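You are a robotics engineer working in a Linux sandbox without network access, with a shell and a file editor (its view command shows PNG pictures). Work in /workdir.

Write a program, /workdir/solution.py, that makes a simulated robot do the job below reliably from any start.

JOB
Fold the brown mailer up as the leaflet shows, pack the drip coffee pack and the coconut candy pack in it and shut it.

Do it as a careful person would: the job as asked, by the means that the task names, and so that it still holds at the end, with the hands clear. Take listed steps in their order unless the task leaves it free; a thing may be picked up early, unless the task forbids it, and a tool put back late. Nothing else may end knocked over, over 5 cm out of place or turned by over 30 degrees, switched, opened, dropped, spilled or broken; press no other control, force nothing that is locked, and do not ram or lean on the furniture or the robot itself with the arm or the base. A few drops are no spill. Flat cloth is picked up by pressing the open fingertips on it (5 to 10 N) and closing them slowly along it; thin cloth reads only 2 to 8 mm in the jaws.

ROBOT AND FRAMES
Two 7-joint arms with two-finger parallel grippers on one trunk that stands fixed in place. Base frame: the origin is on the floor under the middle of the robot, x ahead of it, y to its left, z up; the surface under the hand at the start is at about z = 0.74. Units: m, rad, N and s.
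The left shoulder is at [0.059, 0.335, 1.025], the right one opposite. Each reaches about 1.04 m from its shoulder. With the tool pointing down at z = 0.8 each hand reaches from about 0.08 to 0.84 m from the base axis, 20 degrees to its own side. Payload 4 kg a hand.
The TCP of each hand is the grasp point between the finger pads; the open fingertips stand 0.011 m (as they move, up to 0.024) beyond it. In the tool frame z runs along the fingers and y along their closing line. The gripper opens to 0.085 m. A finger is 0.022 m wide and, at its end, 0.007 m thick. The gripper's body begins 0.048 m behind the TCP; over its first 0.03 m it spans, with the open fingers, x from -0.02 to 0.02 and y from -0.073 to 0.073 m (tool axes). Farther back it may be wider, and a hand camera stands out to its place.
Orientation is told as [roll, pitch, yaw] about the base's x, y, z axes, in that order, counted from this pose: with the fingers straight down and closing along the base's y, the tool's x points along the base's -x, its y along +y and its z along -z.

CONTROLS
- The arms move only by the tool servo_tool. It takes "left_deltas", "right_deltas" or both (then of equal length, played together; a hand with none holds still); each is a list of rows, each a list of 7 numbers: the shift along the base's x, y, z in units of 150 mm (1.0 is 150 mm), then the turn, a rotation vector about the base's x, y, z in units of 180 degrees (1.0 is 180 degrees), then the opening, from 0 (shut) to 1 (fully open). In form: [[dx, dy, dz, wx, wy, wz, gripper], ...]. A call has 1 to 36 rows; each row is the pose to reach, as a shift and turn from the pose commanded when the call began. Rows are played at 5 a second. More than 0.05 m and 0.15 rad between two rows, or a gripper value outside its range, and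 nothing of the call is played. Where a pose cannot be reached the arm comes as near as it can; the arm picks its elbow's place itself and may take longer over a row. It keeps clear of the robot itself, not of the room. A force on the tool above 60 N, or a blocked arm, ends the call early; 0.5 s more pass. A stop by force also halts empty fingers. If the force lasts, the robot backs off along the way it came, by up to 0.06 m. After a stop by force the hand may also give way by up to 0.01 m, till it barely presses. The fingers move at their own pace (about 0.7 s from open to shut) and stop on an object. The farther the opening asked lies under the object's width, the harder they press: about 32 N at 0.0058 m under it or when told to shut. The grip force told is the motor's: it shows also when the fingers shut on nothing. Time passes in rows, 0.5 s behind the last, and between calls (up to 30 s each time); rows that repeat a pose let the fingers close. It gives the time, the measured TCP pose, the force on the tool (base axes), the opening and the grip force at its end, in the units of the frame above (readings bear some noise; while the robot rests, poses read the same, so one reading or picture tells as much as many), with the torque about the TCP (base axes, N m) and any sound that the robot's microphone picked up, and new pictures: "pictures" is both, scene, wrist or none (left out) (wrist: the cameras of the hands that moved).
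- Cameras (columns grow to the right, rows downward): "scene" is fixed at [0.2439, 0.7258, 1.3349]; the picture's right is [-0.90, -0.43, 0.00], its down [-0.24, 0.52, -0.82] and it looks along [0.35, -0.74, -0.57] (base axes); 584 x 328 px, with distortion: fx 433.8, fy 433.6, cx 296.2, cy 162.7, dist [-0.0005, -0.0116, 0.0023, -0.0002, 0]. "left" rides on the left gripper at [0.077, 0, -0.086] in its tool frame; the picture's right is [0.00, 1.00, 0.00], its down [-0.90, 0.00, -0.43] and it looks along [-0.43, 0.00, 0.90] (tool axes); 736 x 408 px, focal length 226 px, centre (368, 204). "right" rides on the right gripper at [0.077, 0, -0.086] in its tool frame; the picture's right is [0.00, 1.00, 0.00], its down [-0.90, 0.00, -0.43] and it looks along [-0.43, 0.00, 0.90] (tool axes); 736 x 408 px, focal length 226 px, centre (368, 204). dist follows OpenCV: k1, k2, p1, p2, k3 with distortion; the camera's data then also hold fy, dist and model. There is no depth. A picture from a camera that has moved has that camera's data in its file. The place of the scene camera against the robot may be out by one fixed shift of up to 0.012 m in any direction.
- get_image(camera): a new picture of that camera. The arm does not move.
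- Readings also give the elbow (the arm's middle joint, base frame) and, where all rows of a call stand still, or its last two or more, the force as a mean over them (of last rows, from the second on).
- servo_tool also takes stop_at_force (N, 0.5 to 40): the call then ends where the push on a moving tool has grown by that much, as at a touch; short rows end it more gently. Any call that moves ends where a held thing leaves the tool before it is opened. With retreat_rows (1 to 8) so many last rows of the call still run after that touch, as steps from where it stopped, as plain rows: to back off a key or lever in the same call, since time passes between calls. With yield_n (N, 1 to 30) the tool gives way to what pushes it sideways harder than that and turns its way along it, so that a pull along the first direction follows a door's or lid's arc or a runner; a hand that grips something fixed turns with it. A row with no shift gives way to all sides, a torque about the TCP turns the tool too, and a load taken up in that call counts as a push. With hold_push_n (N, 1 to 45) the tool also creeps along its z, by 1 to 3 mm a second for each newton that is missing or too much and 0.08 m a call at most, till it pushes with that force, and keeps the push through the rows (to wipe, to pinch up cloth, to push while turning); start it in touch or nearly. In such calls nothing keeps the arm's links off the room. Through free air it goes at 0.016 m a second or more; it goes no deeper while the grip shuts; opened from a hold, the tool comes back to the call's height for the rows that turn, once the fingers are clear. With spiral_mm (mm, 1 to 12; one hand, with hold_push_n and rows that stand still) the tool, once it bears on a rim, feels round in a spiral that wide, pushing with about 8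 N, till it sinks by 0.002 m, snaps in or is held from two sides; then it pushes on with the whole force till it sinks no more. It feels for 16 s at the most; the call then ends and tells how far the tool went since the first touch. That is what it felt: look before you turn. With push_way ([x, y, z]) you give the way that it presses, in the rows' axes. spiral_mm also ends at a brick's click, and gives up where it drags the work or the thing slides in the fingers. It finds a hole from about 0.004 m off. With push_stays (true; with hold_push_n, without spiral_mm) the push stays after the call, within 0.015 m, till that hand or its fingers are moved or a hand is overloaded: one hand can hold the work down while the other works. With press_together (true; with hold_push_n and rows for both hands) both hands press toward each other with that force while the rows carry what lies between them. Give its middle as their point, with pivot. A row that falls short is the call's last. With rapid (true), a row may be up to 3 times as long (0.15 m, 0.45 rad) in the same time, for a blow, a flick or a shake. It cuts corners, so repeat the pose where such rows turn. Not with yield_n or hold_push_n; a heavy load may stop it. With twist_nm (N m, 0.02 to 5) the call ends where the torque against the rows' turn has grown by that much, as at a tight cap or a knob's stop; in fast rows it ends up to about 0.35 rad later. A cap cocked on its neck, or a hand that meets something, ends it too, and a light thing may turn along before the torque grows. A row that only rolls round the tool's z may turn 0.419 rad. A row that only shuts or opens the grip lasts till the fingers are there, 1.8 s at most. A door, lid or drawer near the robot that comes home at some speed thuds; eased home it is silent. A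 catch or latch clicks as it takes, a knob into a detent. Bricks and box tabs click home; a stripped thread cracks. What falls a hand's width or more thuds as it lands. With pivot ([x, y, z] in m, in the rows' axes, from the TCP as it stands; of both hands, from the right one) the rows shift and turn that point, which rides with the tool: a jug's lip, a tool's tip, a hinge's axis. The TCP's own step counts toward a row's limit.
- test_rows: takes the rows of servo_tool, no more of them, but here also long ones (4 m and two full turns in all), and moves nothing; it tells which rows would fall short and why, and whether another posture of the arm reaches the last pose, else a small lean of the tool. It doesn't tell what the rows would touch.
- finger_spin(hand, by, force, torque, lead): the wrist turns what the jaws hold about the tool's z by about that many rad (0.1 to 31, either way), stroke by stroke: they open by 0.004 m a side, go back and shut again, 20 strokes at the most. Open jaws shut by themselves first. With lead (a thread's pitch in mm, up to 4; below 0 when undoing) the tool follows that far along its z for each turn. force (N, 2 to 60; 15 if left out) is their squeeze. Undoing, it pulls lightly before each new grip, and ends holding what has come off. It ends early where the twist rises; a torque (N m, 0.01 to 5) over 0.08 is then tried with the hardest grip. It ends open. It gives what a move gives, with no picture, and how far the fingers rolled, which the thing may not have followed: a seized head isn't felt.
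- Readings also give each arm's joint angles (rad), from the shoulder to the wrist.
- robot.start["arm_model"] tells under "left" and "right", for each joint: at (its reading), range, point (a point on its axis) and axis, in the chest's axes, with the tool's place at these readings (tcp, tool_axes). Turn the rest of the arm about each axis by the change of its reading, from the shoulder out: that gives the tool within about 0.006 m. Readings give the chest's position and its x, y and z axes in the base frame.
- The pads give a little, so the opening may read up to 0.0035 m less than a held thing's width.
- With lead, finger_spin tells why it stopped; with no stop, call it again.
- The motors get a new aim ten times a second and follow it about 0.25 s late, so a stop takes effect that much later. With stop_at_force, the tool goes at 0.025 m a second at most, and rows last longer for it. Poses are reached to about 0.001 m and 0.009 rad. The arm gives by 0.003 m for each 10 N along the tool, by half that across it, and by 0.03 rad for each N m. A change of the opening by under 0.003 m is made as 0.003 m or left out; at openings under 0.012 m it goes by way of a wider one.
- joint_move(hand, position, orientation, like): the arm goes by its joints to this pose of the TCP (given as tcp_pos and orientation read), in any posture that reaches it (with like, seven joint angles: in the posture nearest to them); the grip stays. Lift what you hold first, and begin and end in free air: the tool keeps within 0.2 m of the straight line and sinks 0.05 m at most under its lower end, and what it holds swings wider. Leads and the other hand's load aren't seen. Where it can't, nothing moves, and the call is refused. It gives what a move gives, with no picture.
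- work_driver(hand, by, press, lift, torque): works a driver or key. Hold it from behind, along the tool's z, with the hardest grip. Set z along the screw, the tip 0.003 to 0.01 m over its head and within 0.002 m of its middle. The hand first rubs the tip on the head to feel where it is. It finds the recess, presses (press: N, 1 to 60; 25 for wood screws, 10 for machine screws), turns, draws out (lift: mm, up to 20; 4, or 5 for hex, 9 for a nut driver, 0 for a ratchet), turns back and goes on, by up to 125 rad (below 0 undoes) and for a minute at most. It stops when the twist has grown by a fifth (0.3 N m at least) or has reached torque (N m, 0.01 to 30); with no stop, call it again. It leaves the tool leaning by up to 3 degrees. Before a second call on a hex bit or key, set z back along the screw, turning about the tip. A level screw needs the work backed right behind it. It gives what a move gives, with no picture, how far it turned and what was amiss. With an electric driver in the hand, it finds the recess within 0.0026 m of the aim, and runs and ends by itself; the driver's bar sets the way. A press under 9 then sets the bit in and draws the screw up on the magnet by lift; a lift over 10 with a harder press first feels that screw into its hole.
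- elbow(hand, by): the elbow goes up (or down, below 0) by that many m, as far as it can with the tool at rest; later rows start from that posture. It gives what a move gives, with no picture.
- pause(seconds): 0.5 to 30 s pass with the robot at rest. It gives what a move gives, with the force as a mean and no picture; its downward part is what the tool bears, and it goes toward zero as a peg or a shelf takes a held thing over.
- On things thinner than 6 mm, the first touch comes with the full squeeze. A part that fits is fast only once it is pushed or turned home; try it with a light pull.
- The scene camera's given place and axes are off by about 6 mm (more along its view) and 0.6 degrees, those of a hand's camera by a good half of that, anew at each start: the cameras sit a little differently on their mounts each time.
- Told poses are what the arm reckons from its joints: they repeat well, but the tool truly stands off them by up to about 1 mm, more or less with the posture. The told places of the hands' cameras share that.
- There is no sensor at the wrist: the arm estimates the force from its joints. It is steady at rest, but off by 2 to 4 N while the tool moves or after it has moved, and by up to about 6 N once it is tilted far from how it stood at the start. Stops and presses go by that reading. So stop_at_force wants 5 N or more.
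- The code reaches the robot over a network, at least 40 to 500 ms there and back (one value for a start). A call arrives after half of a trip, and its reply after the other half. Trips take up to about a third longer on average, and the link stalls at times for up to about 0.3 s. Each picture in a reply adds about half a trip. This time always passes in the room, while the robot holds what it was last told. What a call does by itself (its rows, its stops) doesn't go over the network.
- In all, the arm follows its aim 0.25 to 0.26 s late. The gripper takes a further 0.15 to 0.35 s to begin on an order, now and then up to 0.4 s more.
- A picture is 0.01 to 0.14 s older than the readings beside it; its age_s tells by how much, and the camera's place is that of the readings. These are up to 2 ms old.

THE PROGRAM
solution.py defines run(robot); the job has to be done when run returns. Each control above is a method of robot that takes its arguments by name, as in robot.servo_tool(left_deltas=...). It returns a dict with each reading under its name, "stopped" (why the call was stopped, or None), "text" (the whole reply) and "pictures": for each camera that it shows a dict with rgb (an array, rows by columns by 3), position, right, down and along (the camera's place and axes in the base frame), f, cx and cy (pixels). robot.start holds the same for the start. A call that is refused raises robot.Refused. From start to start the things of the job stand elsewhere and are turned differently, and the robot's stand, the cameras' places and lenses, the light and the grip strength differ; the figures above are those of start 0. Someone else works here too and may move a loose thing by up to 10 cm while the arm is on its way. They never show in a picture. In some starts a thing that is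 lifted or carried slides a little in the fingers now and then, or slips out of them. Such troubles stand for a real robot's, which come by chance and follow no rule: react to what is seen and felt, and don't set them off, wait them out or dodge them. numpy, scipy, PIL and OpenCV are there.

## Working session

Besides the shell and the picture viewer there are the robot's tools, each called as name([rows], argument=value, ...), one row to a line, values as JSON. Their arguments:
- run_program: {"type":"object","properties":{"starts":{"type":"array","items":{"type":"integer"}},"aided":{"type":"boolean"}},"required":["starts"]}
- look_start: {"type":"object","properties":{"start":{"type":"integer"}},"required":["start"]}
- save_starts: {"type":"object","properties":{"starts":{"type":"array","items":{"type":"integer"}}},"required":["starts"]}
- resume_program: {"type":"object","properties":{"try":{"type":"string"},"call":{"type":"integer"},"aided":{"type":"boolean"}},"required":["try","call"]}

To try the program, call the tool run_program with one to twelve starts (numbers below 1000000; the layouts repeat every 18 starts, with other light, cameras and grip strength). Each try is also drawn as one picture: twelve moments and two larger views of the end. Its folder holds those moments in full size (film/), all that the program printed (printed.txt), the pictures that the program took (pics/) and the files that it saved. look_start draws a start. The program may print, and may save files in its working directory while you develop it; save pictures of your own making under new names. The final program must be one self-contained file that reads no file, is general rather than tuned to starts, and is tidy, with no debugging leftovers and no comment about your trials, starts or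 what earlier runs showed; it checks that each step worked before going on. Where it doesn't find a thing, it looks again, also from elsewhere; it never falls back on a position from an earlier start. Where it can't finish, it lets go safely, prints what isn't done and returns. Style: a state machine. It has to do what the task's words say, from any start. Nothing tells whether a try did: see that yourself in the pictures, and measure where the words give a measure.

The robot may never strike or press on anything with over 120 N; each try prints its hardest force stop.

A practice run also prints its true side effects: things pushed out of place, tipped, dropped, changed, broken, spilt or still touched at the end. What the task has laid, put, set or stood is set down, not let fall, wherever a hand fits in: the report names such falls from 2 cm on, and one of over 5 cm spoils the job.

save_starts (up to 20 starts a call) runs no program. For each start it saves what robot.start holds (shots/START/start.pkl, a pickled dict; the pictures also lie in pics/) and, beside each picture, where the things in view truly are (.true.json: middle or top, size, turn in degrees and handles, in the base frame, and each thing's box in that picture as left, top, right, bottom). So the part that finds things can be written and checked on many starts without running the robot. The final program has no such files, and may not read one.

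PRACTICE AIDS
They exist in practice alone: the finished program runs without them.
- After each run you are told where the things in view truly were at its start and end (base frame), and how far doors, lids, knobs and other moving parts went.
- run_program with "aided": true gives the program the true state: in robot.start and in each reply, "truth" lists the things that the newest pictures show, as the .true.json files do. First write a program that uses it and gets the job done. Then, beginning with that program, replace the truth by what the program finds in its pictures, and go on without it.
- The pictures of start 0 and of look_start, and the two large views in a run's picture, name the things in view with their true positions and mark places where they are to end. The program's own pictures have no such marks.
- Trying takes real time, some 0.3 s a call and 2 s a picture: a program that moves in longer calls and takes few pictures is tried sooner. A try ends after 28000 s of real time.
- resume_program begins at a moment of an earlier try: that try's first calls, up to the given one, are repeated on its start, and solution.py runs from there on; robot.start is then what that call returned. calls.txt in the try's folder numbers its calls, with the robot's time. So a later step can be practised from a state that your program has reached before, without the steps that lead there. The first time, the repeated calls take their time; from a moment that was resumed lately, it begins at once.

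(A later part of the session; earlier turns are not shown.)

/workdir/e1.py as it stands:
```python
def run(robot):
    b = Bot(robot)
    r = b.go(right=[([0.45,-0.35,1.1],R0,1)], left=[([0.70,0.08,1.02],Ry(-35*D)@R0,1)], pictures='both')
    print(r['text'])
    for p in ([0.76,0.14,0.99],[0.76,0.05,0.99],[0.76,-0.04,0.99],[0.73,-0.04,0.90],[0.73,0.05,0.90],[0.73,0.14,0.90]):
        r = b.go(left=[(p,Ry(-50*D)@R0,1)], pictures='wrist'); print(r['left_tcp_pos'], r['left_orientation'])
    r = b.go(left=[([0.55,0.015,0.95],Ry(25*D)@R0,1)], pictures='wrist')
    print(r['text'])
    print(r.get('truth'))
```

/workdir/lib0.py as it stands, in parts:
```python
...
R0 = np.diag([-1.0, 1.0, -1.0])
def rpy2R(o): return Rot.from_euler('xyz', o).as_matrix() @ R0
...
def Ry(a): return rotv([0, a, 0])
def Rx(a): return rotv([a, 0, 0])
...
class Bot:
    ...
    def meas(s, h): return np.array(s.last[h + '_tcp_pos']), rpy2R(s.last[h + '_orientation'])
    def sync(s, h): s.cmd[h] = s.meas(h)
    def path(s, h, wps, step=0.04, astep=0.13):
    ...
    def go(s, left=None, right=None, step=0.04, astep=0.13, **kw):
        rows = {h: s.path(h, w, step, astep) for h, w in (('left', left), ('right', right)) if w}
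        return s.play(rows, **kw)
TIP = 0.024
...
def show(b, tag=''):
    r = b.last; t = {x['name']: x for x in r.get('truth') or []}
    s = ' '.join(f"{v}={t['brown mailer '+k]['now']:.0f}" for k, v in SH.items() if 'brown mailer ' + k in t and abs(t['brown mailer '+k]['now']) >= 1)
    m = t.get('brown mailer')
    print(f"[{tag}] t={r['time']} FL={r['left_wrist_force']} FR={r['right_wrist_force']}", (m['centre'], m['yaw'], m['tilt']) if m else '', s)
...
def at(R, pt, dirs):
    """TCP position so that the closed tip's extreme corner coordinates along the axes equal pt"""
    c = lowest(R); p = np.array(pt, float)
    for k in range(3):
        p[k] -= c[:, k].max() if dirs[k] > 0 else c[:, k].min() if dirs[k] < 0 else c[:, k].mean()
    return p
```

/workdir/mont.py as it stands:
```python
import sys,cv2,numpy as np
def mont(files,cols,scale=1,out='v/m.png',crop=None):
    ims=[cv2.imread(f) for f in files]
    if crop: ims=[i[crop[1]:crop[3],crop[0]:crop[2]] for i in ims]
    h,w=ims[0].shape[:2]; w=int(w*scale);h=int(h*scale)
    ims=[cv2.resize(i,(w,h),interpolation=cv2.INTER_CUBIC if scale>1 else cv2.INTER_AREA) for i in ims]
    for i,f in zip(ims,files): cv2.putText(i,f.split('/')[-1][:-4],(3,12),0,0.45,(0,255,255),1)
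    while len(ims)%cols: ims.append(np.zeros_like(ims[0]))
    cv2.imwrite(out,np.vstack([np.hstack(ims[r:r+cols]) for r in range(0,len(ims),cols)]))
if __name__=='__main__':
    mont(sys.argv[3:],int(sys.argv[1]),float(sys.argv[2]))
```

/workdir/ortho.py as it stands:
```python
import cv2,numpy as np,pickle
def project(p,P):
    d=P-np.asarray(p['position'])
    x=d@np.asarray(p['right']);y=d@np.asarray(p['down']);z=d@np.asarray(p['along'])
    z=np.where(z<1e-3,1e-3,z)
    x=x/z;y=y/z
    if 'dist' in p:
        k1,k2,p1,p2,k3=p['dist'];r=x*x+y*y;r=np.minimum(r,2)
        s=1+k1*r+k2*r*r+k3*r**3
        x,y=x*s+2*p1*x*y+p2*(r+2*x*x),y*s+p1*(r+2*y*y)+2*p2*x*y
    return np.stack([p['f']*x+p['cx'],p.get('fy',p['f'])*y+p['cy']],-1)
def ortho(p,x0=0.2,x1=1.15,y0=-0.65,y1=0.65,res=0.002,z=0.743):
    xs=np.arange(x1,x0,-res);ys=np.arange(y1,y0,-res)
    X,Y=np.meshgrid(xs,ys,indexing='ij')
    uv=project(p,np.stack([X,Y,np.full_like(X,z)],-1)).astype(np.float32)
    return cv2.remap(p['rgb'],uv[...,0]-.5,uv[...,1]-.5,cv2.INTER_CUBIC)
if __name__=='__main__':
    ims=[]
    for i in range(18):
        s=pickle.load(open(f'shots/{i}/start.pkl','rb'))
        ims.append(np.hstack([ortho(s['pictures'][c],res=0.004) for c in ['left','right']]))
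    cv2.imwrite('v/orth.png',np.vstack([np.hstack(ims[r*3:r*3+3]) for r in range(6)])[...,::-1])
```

run_program(starts=[0], aided=true)

```text
start 0: the program ran to its end; ended at 101 s after 36 calls; force stops 0; side effects: none; picture: runs/010_start0/film.png
truly, at the start (base frame, m): brown mailer middle [0.491, 0.015, 0.741], turned -90.0 degrees; drip coffee pack middle [0.686, 0.346, 0.749], turned -47.0 degrees; brown mailer inside top [0.495, 0.015, 0.743], turned -90.0 degrees; coconut candy pack middle [0.645, -0.21, 0.749], turned 109.0 degrees; brown mailer left inner wall middle [0.49, 0.214, 0.741], turned to 0.0 degrees (shut 90.0, open 0.0); brown mailer left wall top middle [0.49, 0.18, 0.741], turned to 0.0 degrees (shut 90.0, open 0.0); brown mailer left outer wall middle [0.491, 0.145, 0.741], turned to 0.0 degrees (shut 90.0, open 0.0); brown mailer left front ear middle [0.399, 0.137, 0.741], turned to -0.0 degrees (shut 90.0, open 0.0); brown mailer left back ear middle [0.582, 0.137, 0.741], turned to 0.0 degrees (shut 90.0, open 0.0); brown mailer right front ear middle [0.399, -0.108, 0.741], turned to -0.0 degrees (shut 90.0, open 0.0); brown mailer right wall top middle [0.491, -0.15, 0.741], turned to 0.0 degrees (shut 90.0, open 0.0); brown mailer right outer wall middle [0.491, -0.115, 0.741], turned to 0.0 degrees (shut 90.0, open 0.0); brown mailer right inner wall middle [0.491, -0.184, 0.741], turned to 0.0 degrees (shut 90.0, open 0.0); brown mailer right back ear middle [0.583, -0.107, 0.741], turned to 0.0 degrees (shut 90.0, open 0.0); brown mailer front wall middle [0.398, 0.015, 0.741], turned to 0.0 degrees (shut 90.0, open 0.0); brown mailer left lid wing middle [0.676, 0.126, 0.741], turned to 0.0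 degrees (shut 90.0, open 0.0)
truly, at the end (base frame, m): brown mailer middle [0.495, 0.013, 0.742], turned -90.0 degrees; drip coffee pack middle [0.686, 0.346, 0.749], turned -47.0 degrees; brown mailer inside top [0.499, 0.013, 0.743], turned -90.0 degrees; coconut candy pack middle [0.645, -0.21, 0.749], turned 109.0 degrees; brown mailer left outer wall middle [0.495, 0.143, 0.742], turned to 0.0 degrees (shut 90.0, open 0.0); brown mailer left wall top middle [0.495, 0.178, 0.742], turned to -0.0 degrees (shut 90.0, open 0.0); brown mailer left inner wall middle [0.495, 0.212, 0.742], turned to -0.0 degrees (shut 90.0, open 0.0); brown mailer left back ear middle [0.586, 0.135, 0.742], turned to 0.0 degrees (shut 90.0, open 0.0); brown mailer left front ear middle [0.403, 0.136, 0.742], turned to 0.0 degrees (shut 90.0, open 0.0); brown mailer back wall middle [0.588, 0.013, 0.742], turned to -0.0 degrees (shut 90.0, open 0.0); brown mailer front wall middle [0.402, 0.013, 0.742], turned to 0.0 degrees (shut 90.0, open 0.0); brown mailer right outer wall middle [0.495, -0.117, 0.742], turned to 0.0 degrees (shut 90.0, open 0.0); brown mailer left lid wing middle [0.68, 0.123, 0.742], turned to 0.0 degrees (shut 90.0, open 0.0); brown mailer right wall top middle [0.495, -0.152, 0.742], turned to -0.0 degrees (shut 90.0, open 0.0); brown mailer right back ear middle [0.586, -0.109, 0.742], turned to 0.1 degrees (shut 90.0, open 0.0); brown mailer right front ear middle [0.403, -0.109, 0.742], turned to 0.0 degrees (shut 90.0, open 0.0)
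truly, parts that move: brown mailer left inner wall turns from 90 (shut) to 0 (open) degrees: 0 at the start, 0 to 0 on the way, -0 at the end; brown mailer left wall top turns from 90 (shut) to 0 (open) degrees: 0 at the start, 0 to 0 on the way, -0 at the end; brown mailer left outer wall turns from 90 (shut) to 0 (open) degrees: 0 at the start, 0 to 0 on the way, 0 at the end; brown mailer left front ear turns from 90 (shut) to 0 (open) degrees: -0 at the start, -0 to -0 on the way, 0 at the end; brown mailer left back ear turns from 90 (shut) to 0 (open) degrees: 0 at the start, 0 to 0 on the way, 0 at the end; brown mailer right front ear turns from 90 (shut) to 0 (open) degrees: -0 at the start, -0 to -0 on the way, 0 at the end; brown mailer right wall top turns from 90 (shut) to 0 (open) degrees: 0 at the start, 0 to 0 on the way, -0 at the end; brown mailer right outer wall turns from 90 (shut) to 0 (open) degrees: 0 at the start, 0 to 0 on the way, 0 at the end
STOP stopped in row 8 (right hand): the force
[] t=6.9 FL=[-0.4, 1.2, 1.0] FR=[-8.3, -5.0, 24.6] ([0.491, 0.015, 0.741], -90.0, 0) 
STOP stopped in row 6 (left hand): the force 
[-0.0005 -0.0007  0.0002]
[] t=8.9 FL=[-0.1, 1.0, 2.9] FR=[-8.6, -5.3, 26.5] ([0.491, 0.015, 0.741], -90.0, 0) 
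[1.e-02 4.e-04 1.e-04]
[edge] t=12.4 FL=[-7.8, 4.5, 4.7] FR=[-4.1, -3.3, 25.7] ([0.494, 0.016, 0.741], -90.0, 0) 
[0.0116 0.001  0.0039]
[arc 5] t=14.6 FL=[-8.8, 2.6, -1.4] FR=[-3.6, -3.0, 25.0] ([0.496, 0.016, 0.741], -90.0, 0) F=3
[0.0141 0.0006 0.0143]
[arc 15] t=16.8 FL=[-10.7, 3.1, -1.4] FR=[-1.5, -3.7, 24.6] ([0.497, 0.016, 0.742], -90.0, 0) F=13
[ 0.0459 -0.0001  0.0369]
[arc 35] t=19.1 FL=[-0.4, 1.8, 0.8] FR=[-1.7, -3.6, 24.9] ([0.497, 0.016, 0.741], -90.0, 0) 
[lean] t=23.4 FL=[1.7, 2.1, 0.7] FR=[-1.5, -3.3, 24.4] ([0.497, 0.016, 0.741], -90.0, 0) 
[push -0.1] t=25.7 FL=[0.3, 2.6, 1.7] FR=[-1.6, -3.4, 24.9] ([0.497, 0.016, 0.741], -90.0, 0) 
[rel] t=27.4 FL=[3.2, 3.7, 1.8] FR=[-1.5, -3.2, 24.8] ([0.497, 0.016, 0.741], -90.0, 0) 
[push -0.08] t=30.1 FL=[1.3, 2.7, 2.1] FR=[-1.6, -3.4, 24.9] ([0.497, 0.016, 0.741], -90.0, 0) 
[rel] t=32.1 FL=[1.2, 2.2, 2.7] FR=[-1.7, -3.4, 25.1] ([0.497, 0.016, 0.741], -90.0, 0) 
[push -0.0635] t=35.2 FL=[1.1, 2.6, 0.7] FR=[-1.6, -3.4, 24.8] ([0.497, 0.016, 0.741], -90.0, 0) 
[rel] t=37.6 FL=[1.4, 2.6, 1.7] FR=[-1.5, -3.2, 24.6] ([0.497, 0.016, 0.741], -90.0, 0) 
[push -0.045] t=41.1 FL=[1.0, 2.5, 1.3] FR=[-1.6, -3.3, 24.9] ([0.497, 0.016, 0.741], -90.0, 0) 
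[rel] t=44.0 FL=[1.4, 2.9, 2.1] FR=[-1.8, -3.3, 25.2] ([0.497, 0.016, 0.741], -90.0, 0) 
[push -0.035] t=47.7 FL=[1.7, 3.3, 0.8] FR=[-1.6, -3.3, 24.8] ([0.497, 0.016, 0.741], -90.0, 0) 
[rel] t=50.7 FL=[2.2, 3.2, 0.9] FR=[-1.5, -3.1, 24.7] ([0.497, 0.016, 0.741], -90.0, 0) 
[later] t=67.5 FL=[2.4, 3.2, 0.7] FR=[-1.5, -3.0, 24.8] ([0.497, 0.016, 0.741], -90.0, 0)
```

```bash
cd /workdir; ls runs/010_start0/pics | grep right | tr '\n' ' '; cat runs/010_start0/poses.json; python3 mont.py 3 0.8 $(ls runs/010_start0/pics/*right.png | tail -5)
cat > e2.py <<'E'
def run(robot):
    b = Bot(robot); O = np.array([0.491, 0.015, 0.74])
    up = np.array([0,0,1.]); X = np.array([1.,0,0])
    RR = Rx(35*D)@R0; RL = R0
    pr = at(RR, O + [0.04, 0.025, 0.003], (0,0,-1))
    pl = at(RL, O + [-0.131, 0.025, 0.0], (1,0,-1))
    b.go(right=[(pr+0.1*up,RR,0),(pr+0.006*up,RR,0)], left=[(pl+0.1*up,RL,0),(pl+0.008*up,RL,0),(pl+0.004*up,RL,0)])
    r = b.go(right=[(pr-0.01*up,RR,0)], step=0.002, stop_at_force=6)
    r = b.go(right=[(b.cmd['right'][0]+[-0.003,-0.001,0],None)]*4, hold_push_n=35, push_way=[0,0,-1], push_stays=True); show(b)
    r = b.go(left=[(pl-0.01*up,RL,0)], step=0.001, stop_at_force=5)
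    p = b.meas('left')[0]-0.001*up
    r = b.go(left=[(p,RL,0),(p+0.006*X,RL,0)], step=0.002)
    r = b.go(left=[(None,None)]*5, hold_push_n=16, push_way=[1,0,0]); print(b.meas('left')[0]-pl); show(b,'edge')
    L=0.063
    for a0,a1 in ((0,10),(10,20),(20,30),(30,45),(45,60)):
        b.sync('left'); p = b.cmd['left'][0]
        arc=lambda a: p + X*L*(np.cos(a0*D)-np.cos(a*D)) + up*L*(np.sin(a*D)-np.sin(a0*D))
        m=(a0+a1)/2*D
        b.go(left=[(arc(a),RL,0) for a in np.linspace(a0,a1,8)[1:]], pictures='scene', hold_push_n=16, push_way=[np.cos(m),0,-np.sin(m)]); print(b.meas('left')[0]-pl); show(b,f'arc {a1}')
    b.sync('left')
    RL2=Ry(-30*D)@R0
    def tip(u,w): return at(RL2, O+[u,0.025,w],(1,0,0))
    b.go(left=[(b.cmd['left'][0]-0.06*X-0.02*up,RL,0),(tip(-0.135,0.012),RL2,0)],step=0.01,pictures='scene'); show(b,'lean')
    if max(t.get('now',0) for t in b.last['truth'])<10: return
    for v,w in ((-0.075,0.04),(-0.0635,0.045),(-0.045,0.045),(-0.035,0.04)):
        b.go(left=[(tip(-0.11,0.012),RL2,0),(tip(v,w),RL2,0)]+[(None,None)]*2,step=0.01,pictures='scene'); show(b,f'push {v}')
        b.go(left=[(tip(-0.135,0.015),RL2,0)],step=0.01,pictures='scene'); show(b,f'rel')
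    b.last=robot.pause(seconds=15)
    b.go(left=[(None,None,0)],pictures='scene'); show(b,f'later')
E
cat lib0.py e2.py > solution.py
```

```text
000_right.json 000_right.png 033_right.json 033_right.png 035_right.json 035_right.png 038_right.json 038_right.png 040_right.json 040_right.png 043_right.json 043_right.png [[[0.4999, 0.1498, 0.9495], [0.004, -0.002, -0.004], 0.0], [[0.5004, 0.15, 0.9498], [0.004, 0.002, 1.569], 0.0], [[0.5004, 0.15, 0.9498], [0.004, 0.002, 1.569], 0.0852], [[0.5004, 0.15, 0.9498], [0.004, 0.002, 1.569], 0.0424], [[0.5004, 0.1501, 0.9491], [0.003, -0.004, 3.138], 0.0]]
```

View /workdir/v/m.png

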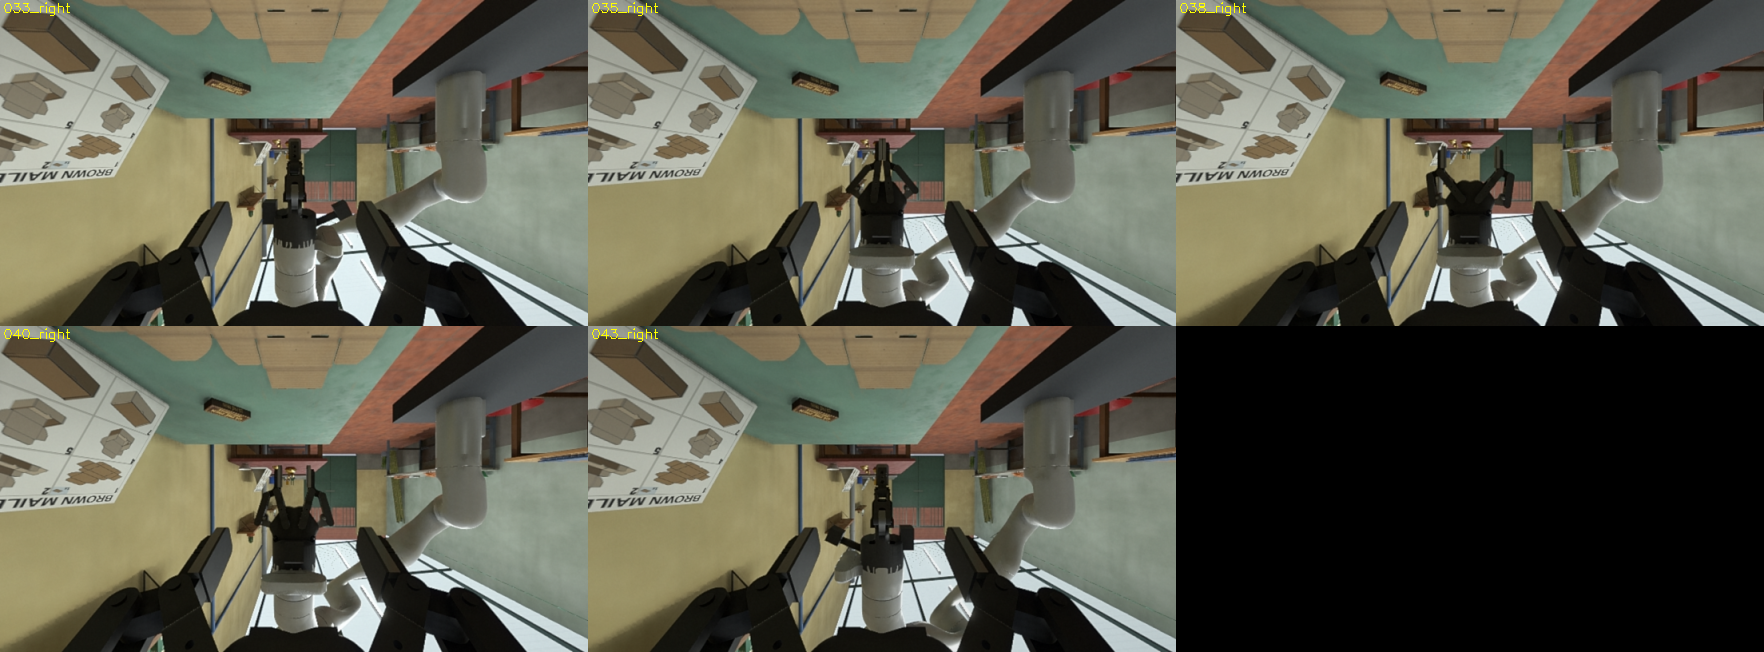

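run_program(starts=[0], aided=true)

```text
start 0: the program ran to its end; ended at 70 s after 22 calls; force stops 0; side effects: gift box is still touched; picture: runs/011_start0/film.png
truly, at the start (base frame, m): brown mailer middle [0.491, 0.015, 0.741], turned -90.0 degrees; drip coffee pack middle [0.686, 0.346, 0.749], turned -47.0 degrees; brown mailer inside top [0.495, 0.015, 0.743], turned -90.0 degrees; coconut candy pack middle [0.645, -0.21, 0.749], turned 109.0 degrees; brown mailer left inner wall middle [0.49, 0.214, 0.741], turned to 0.0 degrees (shut 90.0, open 0.0); brown mailer left wall top middle [0.49, 0.18, 0.741], turned to 0.0 degrees (shut 90.0, open 0.0); brown mailer left outer wall middle [0.491, 0.145, 0.741], turned to 0.0 degrees (shut 90.0, open 0.0); brown mailer left front ear middle [0.399, 0.137, 0.741], turned to -0.0 degrees (shut 90.0, open 0.0); brown mailer left back ear middle [0.582, 0.137, 0.741], turned to 0.0 degrees (shut 90.0, open 0.0); brown mailer right front ear middle [0.399, -0.108, 0.741], turned to -0.0 degrees (shut 90.0, open 0.0); brown mailer right wall top middle [0.491, -0.15, 0.741], turned to 0.0 degrees (shut 90.0, open 0.0); brown mailer right outer wall middle [0.491, -0.115, 0.741], turned to 0.0 degrees (shut 90.0, open 0.0); brown mailer right inner wall middle [0.491, -0.184, 0.741], turned to 0.0 degrees (shut 90.0, open 0.0); brown mailer right back ear middle [0.583, -0.107, 0.741], turned to 0.0 degrees (shut 90.0, open 0.0); brown mailer front wall middle [0.398, 0.015, 0.741], turned to 0.0 degrees (shut 90.0, open 0.0); brown mailer left lid wing middle [0.676, 0.126, 0.741], turned to 0.0 degrees (shut 90.0, open 0.0)
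truly, at the end (base frame, m): brown mailer middle [0.499, 0.017, 0.741], turned -90.0 degrees; drip coffee pack middle [0.686, 0.346, 0.749], turned -47.0 degrees; brown mailer inside top [0.503, 0.017, 0.743], turned -90.0 degrees; coconut candy pack middle [0.645, -0.21, 0.749], turned 109.0 degrees; brown mailer back wall middle [0.592, 0.016, 0.742], turned to 0.0 degrees (shut 90.0, open 0.0); brown mailer front wall middle [0.422, 0.017, 0.769], turned to 61.0 degrees (shut 90.0, open 0.0); brown mailer left back ear middle [0.591, 0.139, 0.742], turned to 0.1 degrees (shut 90.0, open 0.0); brown mailer left outer wall middle [0.5, 0.147, 0.742], turned to 0.0 degrees (shut 90.0, open 0.0); brown mailer left front ear middle [0.423, 0.139, 0.768], turned to 0.0 degrees (shut 90.0, open 0.0); brown mailer right back ear middle [0.59, -0.106, 0.742], turned to 0.1 degrees (shut 90.0, open 0.0); brown mailer right outer wall middle [0.498, -0.113, 0.742], turned to 0.0 degrees (shut 90.0, open 0.0); brown mailer lid middle [0.683, 0.016, 0.742], turned to -0.0 degrees (shut 90.0, open 0.0); brown mailer left wall top middle [0.5, 0.181, 0.742], turned to -0.0 degrees (shut 90.0, open 0.0); brown mailer right front ear middle [0.422, -0.105, 0.768], turned to 0.0 degrees (shut 90.0, open 0.0); brown mailer left lid wing middle [0.685, 0.126, 0.742], turned to 0.0 degrees (shut 90.0, open 0.0); brown mailer right wall top middle [0.498, -0.148, 0.742], turned to 0.0 degrees (shut 90.0, open 0.0)
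truly, parts that move: brown mailer left inner wall turns from 90 (shut) to 0 (open) degrees: 0 at the start, 0 to 0 on the way, 0 at the end; brown mailer left wall top turns from 90 (shut) to 0 (open) degrees: 0 at the start, 0 to 0 on the way, -0 at the end; brown mailer left outer wall turns from 90 (shut) to 0 (open) degrees: 0 at the start, 0 to 0 on the way, 0 at the end; brown mailer left front ear turns from 90 (shut) to 0 (open) degrees: -0 at the start, -0 to -0 on the way, 0 at the end; brown mailer left back ear turns from 90 (shut) to 0 (open) degrees: 0 at the start, 0 to 0.1 on the way, 0.1 at the end; brown mailer right front ear turns from 90 (shut) to 0 (open) degrees: -0 at the start, -0 to -0 on the way, 0 at the end; brown mailer right wall top turns from 90 (shut) to 0 (open) degrees: 0 at the start, 0 to 0 on the way, 0 at the end; brown mailer right outer wall turns from 90 (shut) to 0 (open) degrees: 0 at the start, 0 to 0.1 on the way, 0 at the end
STOP stopped in row 8 (right hand): the force
[] t=6.9 FL=[-0.4, 1.3, 1.0] FR=[-6.6, -5.5, 33.7] ([0.491, 0.015, 0.741], -90.0, 0) 
STOP stopped in row 8 (left hand): the force 
[0.0092 0.     0.0005]
[edge] t=12.7 FL=[-13.3, 1.7, 7.0] FR=[-3.9, -4.6, 34.6] ([0.493, 0.015, 0.741], -90.0, 0) 
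[0.0149 0.0016 0.0072]
[arc 10] t=14.9 FL=[-13.3, 1.5, 0.1] FR=[1.0, -2.1, 33.0] ([0.499, 0.016, 0.741], -90.0, 0) F=6
[0.0168 0.0018 0.0162]
[arc 20] t=17.1 FL=[-16.9, 2.2, -0.2] FR=[1.4, -1.8, 33.3] ([0.499, 0.016, 0.741], -90.0, 0) F=15
[0.0211 0.0019 0.0286]
[arc 30] t=19.4 FL=[-16.5, 2.5, 2.7] FR=[1.6, -1.7, 33.1] ([0.499, 0.016, 0.741], -90.0, 0) F=27
[0.033  0.0013 0.0453]
[arc 45] t=21.7 FL=[-14.2, 4.7, 9.1] FR=[1.7, -1.6, 32.9] ([0.499, 0.016, 0.741], -90.0, 0) F=46
[0.0494 0.0012 0.0575]
[arc 60] t=23.9 FL=[-9.2, 6.3, 11.2] FR=[0.9, -2.3, 35.0] ([0.499, 0.016, 0.741], -90.0, 0) F=64
[lean] t=28.9 FL=[2.8, 2.8, 1.8] FR=[0.7, -2.1, 35.4] ([0.499, 0.016, 0.741], -90.0, 0) F=32
[push -0.075] t=31.7 FL=[-2.6, 1.8, -2.9] FR=[0.6, -2.1, 35.3] ([0.499, 0.016, 0.741], -90.0, 0) F=66
[rel] t=34.1 FL=[0.2, 1.8, 2.1] FR=[0.7, -2.1, 35.3] ([0.499, 0.016, 0.741], -90.0, 0) F=34
[push -0.0635] t=37.2 FL=[-4.6, 3.0, -2.7] FR=[0.7, -2.1, 35.3] ([0.499, 0.016, 0.741], -90.0, 0) F=81
[rel] t=39.7 FL=[2.4, 3.0, 1.6] FR=[0.6, -2.2, 35.4] ([0.499, 0.016, 0.741], -90.0, 0) F=40
[push -0.045] t=43.1 FL=[-2.6, 1.6, -0.7] FR=[0.7, -2.0, 35.2] ([0.499, 0.016, 0.741], -90.0, 0) F=105
[rel] t=46.0 FL=[2.4, 1.8, 2.2] FR=[0.7, -1.8, 35.0] ([0.499, 0.016, 0.741], -90.0, 0) F=53
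[push -0.035] t=49.7 FL=[-3.5, 2.5, 1.6] FR=[0.7, -1.9, 35.1] ([0.499, 0.016, 0.741], -90.0, 0) F=119
[rel] t=52.7 FL=[2.4, 3.1, 2.1] FR=[0.6, -1.9, 35.3] ([0.499, 0.017, 0.741], -90.0, 0) F=61
[later] t=69.5 FL=[2.5, 3.1, 2.0] FR=[0.7, -1.7, 35.4] ([0.499, 0.017, 0.741], -90.0, 0) F=61
```

```bash
cd /workdir
python3 - <<'E'
import json,cv2,numpy as np
from ortho import project
from lib0 import *
L=json.load(open('runs/010_start0/poses.json'));out=[]
for n,(p,o,g),ax in zip((43,35,38,40),[L[4],L[1],L[2],L[3]],(0,1,1,1)):
    c=json.load(open(f'runs/010_start0/pics/{n:03d}_right.json'));im=cv2.imread(f'runs/010_start0/pics/{n:03d}_right.png')
    R=rpy2R(o);res=0.0005
    a,z=np.meshgrid(np.arange(-0.11,0.12,res),np.arange(-0.26,0.04,res))
    P=np.array(p)+a[...,None]*R[:,ax]+z[...,None]*R[:,2]
    uv=project(c,P).astype(np.float32)-.5
    w=cv2.remap(im,uv[...,0],uv[...,1],cv2.INTER_CUBIC);w=(255*(w/255.)**0.55).astype(np.uint8)
    for k in np.arange(-0.1,0.11,0.02):
        x=int((k+.11)/res);w[:,x]=(w[:,x]*.6+np.array([0,100,100])).astype(np.uint8);cv2.putText(w,f'{k*100:.0f}',(x-5,598),0,.4,(0,0,255))
    for k in np.arange(-0.24,0.03,0.02):
        y=int((k+.26)/res);w[y]=(w[y]*.6+np.array([0,100,100])).astype(np.uint8);cv2.putText(w,f'{k*100:.0f}',(0,y),0,.4,(0,0,255))
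    out.append(w)
cv2.imwrite('v/m.png',np.hstack(out))
E
```

```text
(no output)
```

View /workdir/v/m.png

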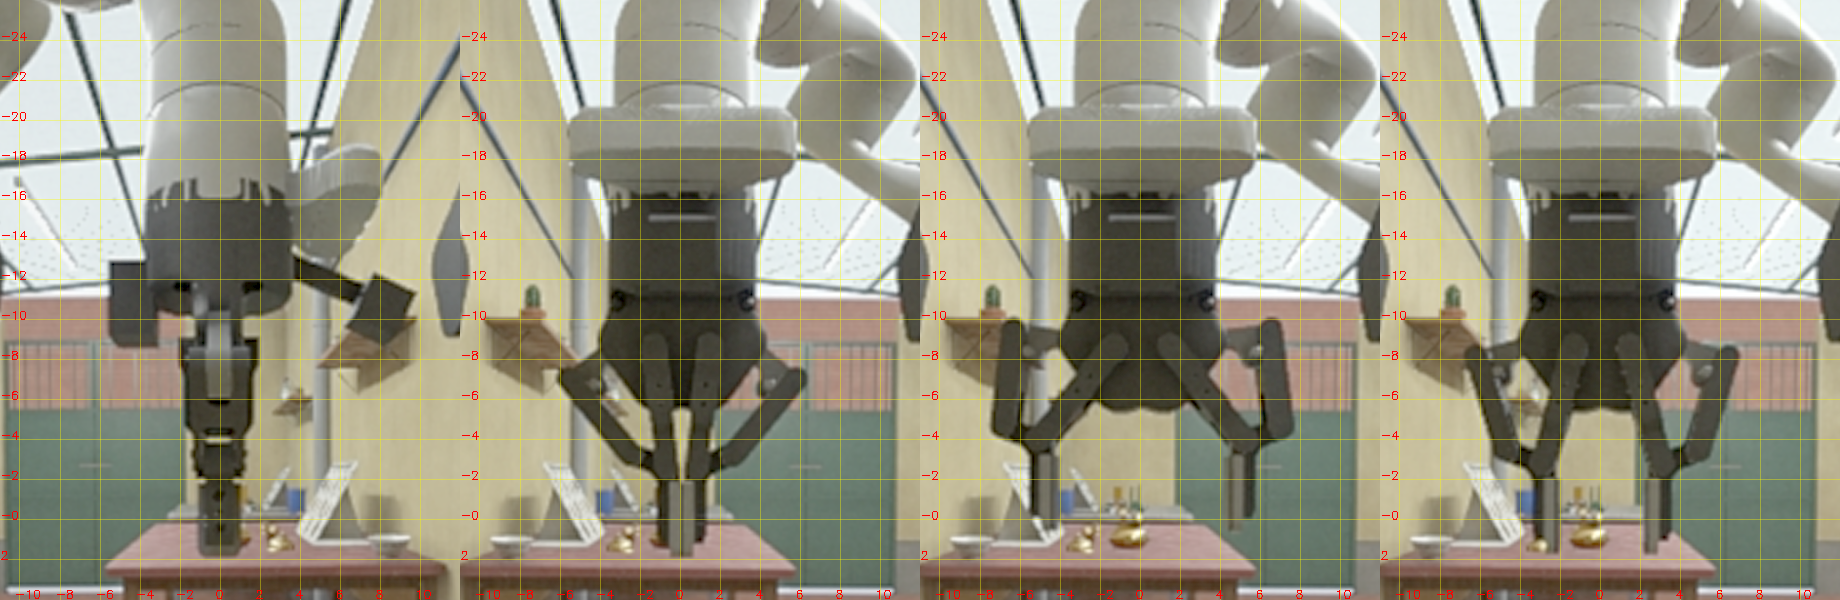

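```bash
cd /workdir
python3 - <<'E'
import pickle,cv2,numpy as np,json
from ortho import *
ims=[]
for i in range(18):
    s=pickle.load(open(f'shots/{i}/start.pkl','rb'))
    o=ortho(s['pictures']['scene'],0.2,1.3,-0.8,0.8,0.005,0.74)
    h=cv2.cvtColor(o,cv2.COLOR_RGB2HSV);g=((h[...,0]>50)&(h[...,0]<95)&(h[...,1]>35)).astype(np.uint8)
    o=o.copy()
    for x in np.arange(.3,1.3,.1): o[int(round((1.3-x)/.005)),::4]=255
    o[::4,160]=255
    rows=np.where(g.sum(1)>15)[0];cols=np.where(g.sum(0)>15)[0]
    print(i,'edge %.3f far %.3f y %.2f %.2f'%(1.3-rows.max()*.005,1.3-rows.min()*.005,.8-cols.min()*.005,.8-cols.max()*.005),s['left_tcp_pos'],s['right_tcp_pos'],s['left_orientation'],s['right_orientation'],s['left_joint angles'][6],s['right_joint angles'][6],np.round(s['pictures']['scene']['position'],2),s['pictures']['left']['f'],s['pictures']['left']['rgb'].shape)
    cv2.putText(o,str(i),(3,15),0,.6,(255,255,0),2)
    ims.append(o)
cv2.imwrite('v/m.png',np.vstack([np.hstack(ims[r*6:r*6+6]) for r in range(3)])[...,::-1])
E
python3 -c "import matplotlib" ; python3 -c "import numba"; which gcc
```

```text
0 edge 0.310 far 1.070 y 0.53 -0.51 [0.4827, 0.2492, 1.0403] [0.4382, -0.1388, 1.08] [0.0, 0.0, 0.0] [0.0, 0.0, 0.0] 2.801 2.468 [0.24 0.73 1.33] 225.8 (408, 736, 3)
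1 edge 0.355 far 1.125 y 0.77 -0.55 [0.4786, 0.2569, 1.0055] [0.4301, -0.6263, 1.045] [0.0, 0.002, 0.0] [0.0, 0.002, 0.0] 2.463 -2.328 [ 0.13 -0.81  1.45] 225.8 (408, 736, 3)
2 edge 0.425 far 1.190 y 0.68 -0.50 [0.5627, 0.277, 0.9779] [0.4273, -0.1697, 1.0625] [0.0, 0.0, 0.002] [0.0, 0.0, 0.0] 2.623 2.513 [ 0.38 -0.68  1.34] 225.8 (408, 736, 3)
3 edge 0.365 far 1.105 y 0.66 -0.61 [0.4808, 0.2544, 1.0697] [0.5219, -0.1479, 0.9868] [-0.002, -0.002, 0.0] [-0.002, 0.0, 0.002] 2.676 2.513 [0.26 1.   1.6 ] 225.8 (408, 736, 3)
4 edge 0.380 far 1.125 y 0.66 -0.55 [0.3831, 0.6754, 0.9827] [0.4975, -0.2192, 1.0034] [0.0, -0.002, 0.0] [0.0, 0.0, 0.0] -2.299 2.461 [ 0.27 -0.9   1.58] 225.8 (408, 736, 3)
5 edge 0.480 far 1.225 y 0.65 -0.64 [0.476, 0.2623, 1.004] [0.4365, -0.1438, 1.077] [0.0, 0.0, 0.0] [0.0, 0.0, -0.002] 2.461 2.477 [ 0.4  -0.78  1.81] 225.8 (408, 736, 3)
6 edge 0.320 far 1.070 y 0.68 -0.63 [0.4891, 0.2367, 0.9884] [0.5128, -0.1804, 0.9833] [-0.002, 0.0, 0.0] [0.0, 0.0, -0.002] 2.658 2.48 [ 0.11 -0.84  1.56] 225.8 (408, 736, 3)
7 edge 0.325 far 1.070 y 0.66 -0.55 [0.5289, 0.123, 1.0088] [0.4572, -0.2945, 1.0418] [0.0, 0.0, -0.004] [0.0, 0.0, -0.002] 2.47 2.391 [ 0.33 -0.77  1.42] 225.8 (408, 736, 3)
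8 edge 0.375 far 1.125 y 0.74 -0.55 [0.4506, 0.3043, 1.0792] [0.4461, -0.6029, 1.0515] [-0.002, -0.002, 0.0] [0.0, 0.0, 0.0] 2.543 -2.449 [ 0.02 -0.71  1.97] 225.8 (408, 736, 3)
9 edge 0.355 far 1.100 y 0.62 -0.75 [0.4054, 0.6542, 0.9812] [0.5156, -0.1719, 0.9978] [0.0, -0.002, 0.0] [0.002, 0.0, 0.0] -2.382 2.461 [-0.7  -1.07  2.29] 225.8 (408, 736, 3)
10 edge 0.375 far 1.115 y 0.54 -0.52 [0.4995, 0.2144, 1.0521] [0.5216, -0.1531, 1.0004] [0.0, 0.0, 0.0] [0.004, -0.002, 0.0] 2.653 2.475 [0.44 0.51 1.58] 225.8 (408, 736, 3)
11 edge 0.360 far 1.170 y 0.62 -0.66 [0.5145, 0.1726, 0.9803] [0.5529, -0.2964, 0.9748] [0.002, 0.0, 0.002] [0.0, 0.0, 0.0] 2.595 2.555 [0.2  0.53 1.36] 225.8 (408, 736, 3)
12 edge 0.445 far 1.195 y 0.56 -0.73 [0.463, 0.5808, 1.0219] [0.331, -0.7173, 0.9909] [0.0, 0.0, -0.002] [-0.002, -0.002, -0.002] -2.402 -2.234 [0.35 0.59 1.82] 225.8 (408, 736, 3)
13 edge 0.330 far 1.085 y 0.62 -0.70 [0.5066, 0.1961, 0.984] [0.3157, -0.5668, 1.0568] [0.0, 0.0, 0.0] [0.0, 0.0, 0.0] 2.491 -2.374 [0.24 1.27 1.96] 225.8 (408, 736, 3)
14 edge 0.370 far 1.105 y 0.64 -0.40 [0.5446, 0.311, 0.9971] [0.423, -0.1807, 1.0757] [0.0, 0.0, 0.0] [0.002, 0.0, 0.0] 2.543 2.529 [ 0.54 -0.63  1.45] 225.8 (408, 736, 3)
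15 edge 0.390 far 1.130 y 0.73 -0.35 [0.4326, 0.3286, 1.0813] [0.483, -0.5435, 1.0281] [0.0, -0.002, 0.0] [0.0, 0.0, 0.0] 2.475 -2.461 [ 0.48 -0.68  1.65] 225.8 (408, 736, 3)
16 edge 0.360 far 1.115 y 0.65 -0.61 [0.3927, 0.6662, 0.9811] [0.4894, -0.2362, 1.0451] [0.0, 0.0, 0.0] [0.0, -0.002, -0.002] -2.33 2.466 [0.29 0.67 1.71] 225.8 (408, 736, 3)
17 edge 0.320 far 1.055 y 0.57 -0.66 [0.5292, 0.1232, 0.9925] [0.4941, -0.2256, 1.0639] [0.0, 0.0, 0.0] [0.0, 0.0, 0.0] 2.522 2.487 [ 0.27 -1.07  1.65] 225.8 (408, 736, 3)Traceback (most recent call last):
  File "<string>", line 1, in <module>
    import matplotlib
ModuleNotFoundError: No module named 'matplotlib'
Traceback (most recent call last):
  File "<string>", line 1, in <module>
    import numba
ModuleNotFoundError: No module named 'numba'
which: no gcc in (/usr/local/sbin:/usr/local/bin:/usr/sbin:/usr/bin:/sbin:/bin)
```

View /workdir/v/m.png

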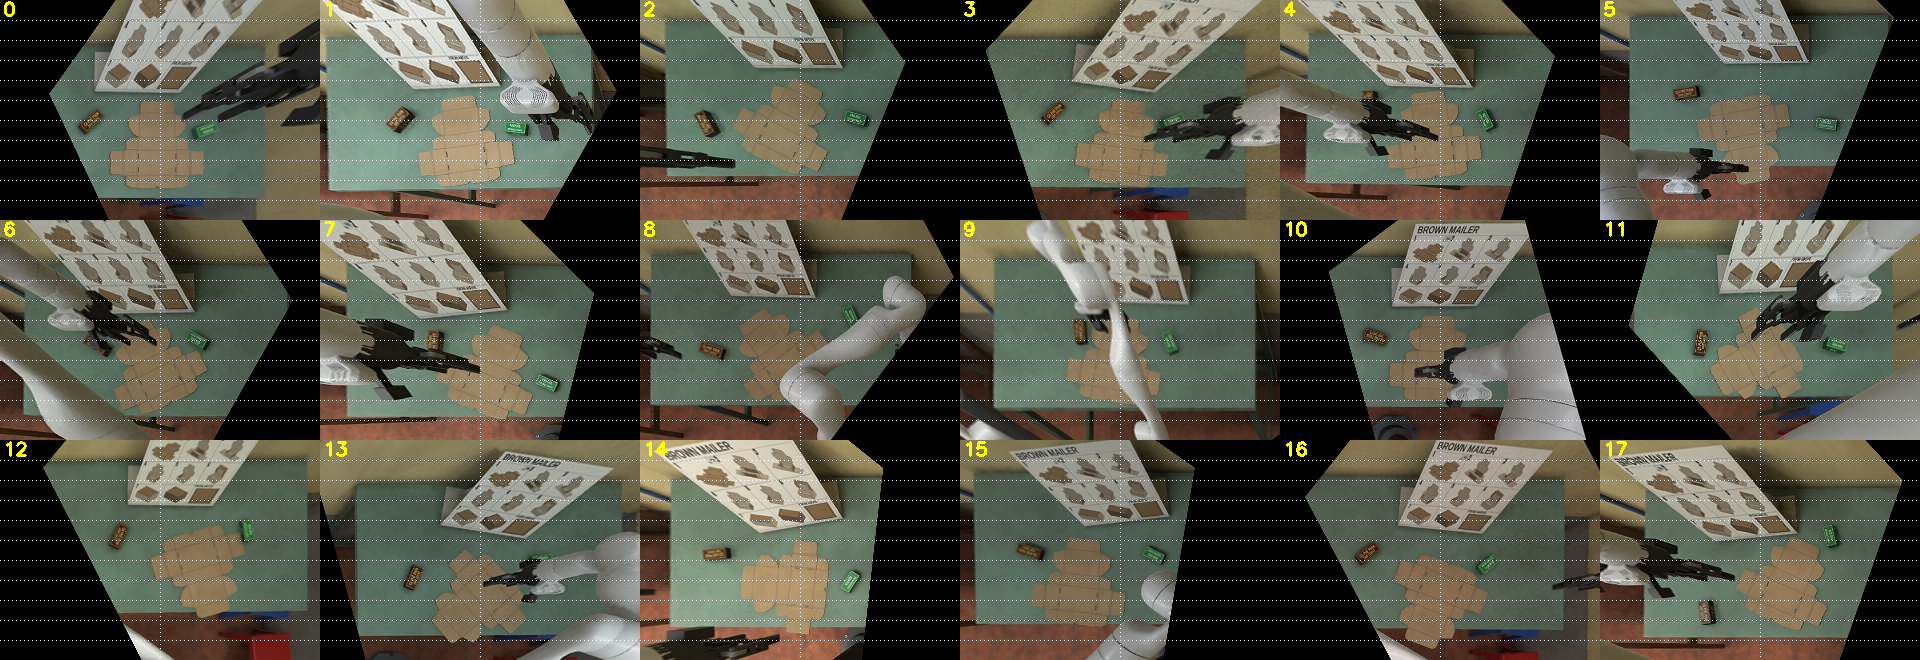

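```bash
cd /workdir
cat > kin.py <<'E'
import numpy as np
from scipy.spatial.transform import Rotation as Rot
def skew(a): return np.array([[0,-a[2],a[1]],[a[2],0,-a[0]],[-a[1],a[0],0]])
def logR(R):
    v=np.array([R[2,1]-R[1,2],R[0,2]-R[2,0],R[1,0]-R[0,1]])/2; s=np.linalg.norm(v); c=(np.trace(R)-1)/2
    if c<-0.9: return Rot.from_matrix(R).as_rotvec()
    return v if s<1e-9 else v*np.arctan2(s,c)/s
class Arm:
    def __init__(s,m,chest):
        s.at=np.array(m['at']);s.lim=np.array(m['range']);s.pt=np.array(m['point'])+chest
        s.ax=np.array(m['axis']);s.ax/=np.linalg.norm(s.ax,axis=1)[:,None]
        s.K=[skew(a) for a in s.ax];s.K2=[k@k for k in s.K]
        s.tcp=np.array(m['tcp'])+chest;s.R=Rot.from_matrix(np.array(m['tool_axes']).T).as_matrix()
    def fk(s,q):
        R=np.eye(3);t=np.zeros(3);P=np.zeros((7,3));A=np.zeros((7,3))
        for i in range(7):
            P[i]=R@s.pt[i]+t;A[i]=R@s.ax[i];d=q[i]-s.at[i]
            R=R@(np.eye(3)+np.sin(d)*s.K[i]+(1-np.cos(d))*s.K2[i]);t=P[i]-R@s.pt[i]
        return R@s.tcp+t,R@s.R,P,A
    def ik(s,q,p,R,it=30,w=0.3):
        q=np.array(q,float)
        for _ in range(it):
            p0,Q,P,A=s.fk(q);e=np.r_[p-p0,w*logR(R@Q.T)]
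            if np.linalg.norm(e)<2e-4:break
            J=np.vstack([np.cross(A,p0-P).T,w*A.T])
            for _ in range(3):
                dq=J.T@np.linalg.solve(J@J.T+1e-4*np.eye(6),e)
                hit=((q+dq<s.lim[:,0])|(q+dq>s.lim[:,1]))&((q<=s.lim[:,0]+1e-6)|(q>=s.lim[:,1]-1e-6))
                if not hit.any():break
                J[:,hit]=0
            q=np.clip(q+dq*min(1,0.3/max(abs(dq).max(),1e-9)),s.lim[:,0],s.lim[:,1])
        return q,np.linalg.norm(e)
E
python3 - <<'E'
import pickle
from lib0 import *
from kin import *
s=pickle.load(open('shots/0/start.pkl','rb'))
class R: start=s
b=Bot(R);np.set_printoptions(precision=3,suppress=True)
def sim(h,wps,q=None):
    a=Arm(s['arm_model'][h],np.array(s['chest position']));q=a.at if q is None else q
    rows=b.path(h,wps)
    for p,Q,g in rows: q,e=a.ik(q,p,Q)
    b.cmd[h]=rows[-1][:2];print(q,round(e,4));return q
q=sim('left',[([0.70,0.08,1.02],Ry(-35*D)@R0,1)]);print('  real [0.323, 0.599, -0.302, 1.321, 0.67, 0.796, 2.244]')
q=sim('left',[(p,Ry(-50*D)@R0,1) for p in ([0.76,0.14,0.99],[0.76,0.05,0.99],[0.76,-0.04,0.99],[0.73,-0.04,0.90],[0.73,0.05,0.90],[0.73,0.14,0.90])]+[([0.55,0.015,0.95],Ry(25*D)@R0,1)],q);print('  real [0.428, 1.143, -0.271, 0.34, 0.01, 2.035, 2.557]')
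RR=Rx(35*D)@R0;pr=at(RR,[0.491,-0.035,0.743],(0,0,-1))
sim('right',[(pr+[0,0,.1],RR),(pr,RR)]);print('  real [-0.279, 1.059, -0.822, 1.852, 0.307, 0.304, 2.695]')
E
```

```text
[ 0.328  0.598 -0.29   1.325  0.663  0.79   2.247] 0.0
  real [0.323, 0.599, -0.302, 1.321, 0.67, 0.796, 2.244]
[ 0.446  1.145 -0.154  0.334  3.054 -2.042 -0.562] 0.0009
  real [0.428, 1.143, -0.271, 0.34, 0.01, 2.035, 2.557]
[-0.239  1.013 -0.748  1.856  0.052  0.296  2.916] 0.0
  real [-0.279, 1.059, -0.822, 1.852, 0.307, 0.304, 2.695]
```

```bash
cd /workdir; cat > e3.py <<'E'
up = np.array([0,0,1.]); X = np.array([1.,0,0]); Y = np.array([0,1.,0])
def origin(b):
    m = [t for t in b.last['truth'] if t['name']=='brown mailer'][0]; return np.array([*m['centre'][:2],0.74])
def run(robot):
    b = Bot(robot); O = origin(b)
    RR = Rx(30*D)@R0; RL = Rx(-20*D)@R0
    pr = at(RR, O + [0.045, -0.01, 0.003], (0,0,-1))
    pl = at(RL, O + [-0.131, 0.025, 0.0], (1,0,-1))
    b.go(right=[(pr+0.1*up,RR,0),(pr+0.006*up,RR,0)], left=[(pl+0.1*up,RL,0),(pl+0.008*up,RL,0),(pl+0.004*up,RL,0)])
    r = b.go(right=[(pr-0.01*up,RR,0)], step=0.002, stop_at_force=6)
    r = b.go(right=[(b.cmd['right'][0]+[-0.003,-0.001,0],None)]*4, hold_push_n=40, push_way=[0,0,-1], push_stays=True); show(b); print(b.meas('right')[0]-pr)
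    r = b.go(left=[(pl-0.01*up,RL,0)], step=0.001, stop_at_force=5)
    p = b.meas('left')[0]
    r = b.go(left=[(p,RL,0),(p+0.007*X,RL,0)], step=0.002)
    r = b.go(left=[(None,None)]*3, hold_push_n=12, push_way=[1,0,0]); print(b.meas('left')[0]-pl); show(b,'edge')
    L=0.063
    b.sync('left'); p = b.cmd['left'][0]
    arc=lambda a: p + X*L*(1-np.cos(a*D)) + up*L*np.sin(a*D)
    b.go(left=[(arc(a),RL,0) for a in np.linspace(0,55,12)[1:]], pictures='scene', hold_push_n=12, push_way=[0.95,0,-0.3]); print(b.meas('left')[0]-pl); show(b,f'arc'); print(b.meas('right')[0]-pr)
    b.sync('left'); O=origin(b)
    if max(t.get('now',0) for t in b.last['truth'])<10: return
    def tip(a,r=0.048): return at(RL, O+[-0.062-r*np.cos(a*D)-0.0015*np.sin(a*D),0.03,0.0015+r*np.sin(a*D)-0.0015*np.cos(a*D)],(1,0,-1))
    for amax,hold in ((120,0),(120,20),(150,0),(180,0)):
        b.go(left=[(tip(a),RL,0) for a in np.arange(60,amax+1,10)],step=0.01,stop_at_force=20,pictures='scene'); show(b,f'push {amax}')
        if hold: robot.pause(seconds=hold)
        b.go(left=[(tip(a),RL,0) for a in np.arange(amax,40,-15)]+[(tip(40)-0.02*X,RL,0)],step=0.02,pictures='scene'); show(b,f'rel')
    # ear
    RL=R0
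    def ear(a,r=0.04): return O+[-0.062+r*np.sin(a*D)-0.010*np.cos(a*D),0.095+r*np.cos(a*D)+0.010*np.sin(a*D),0.03+TIP]
    b.go(left=[(ear(-25),RL,0)])
    for amax in (90,130,170):
        b.go(left=[(ear(a),RL,0) for a in np.arange(-20,amax+1,10)],step=0.02,pictures='both'); show(b,f'ear {amax}')
        b.go(left=[(ear(a),RL,0) for a in np.arange(amax,-21,-15)],step=0.02,pictures='scene'); show(b,f'rel')
E
cat lib0.py e3.py > solution.py
```

```text
(no output)
```

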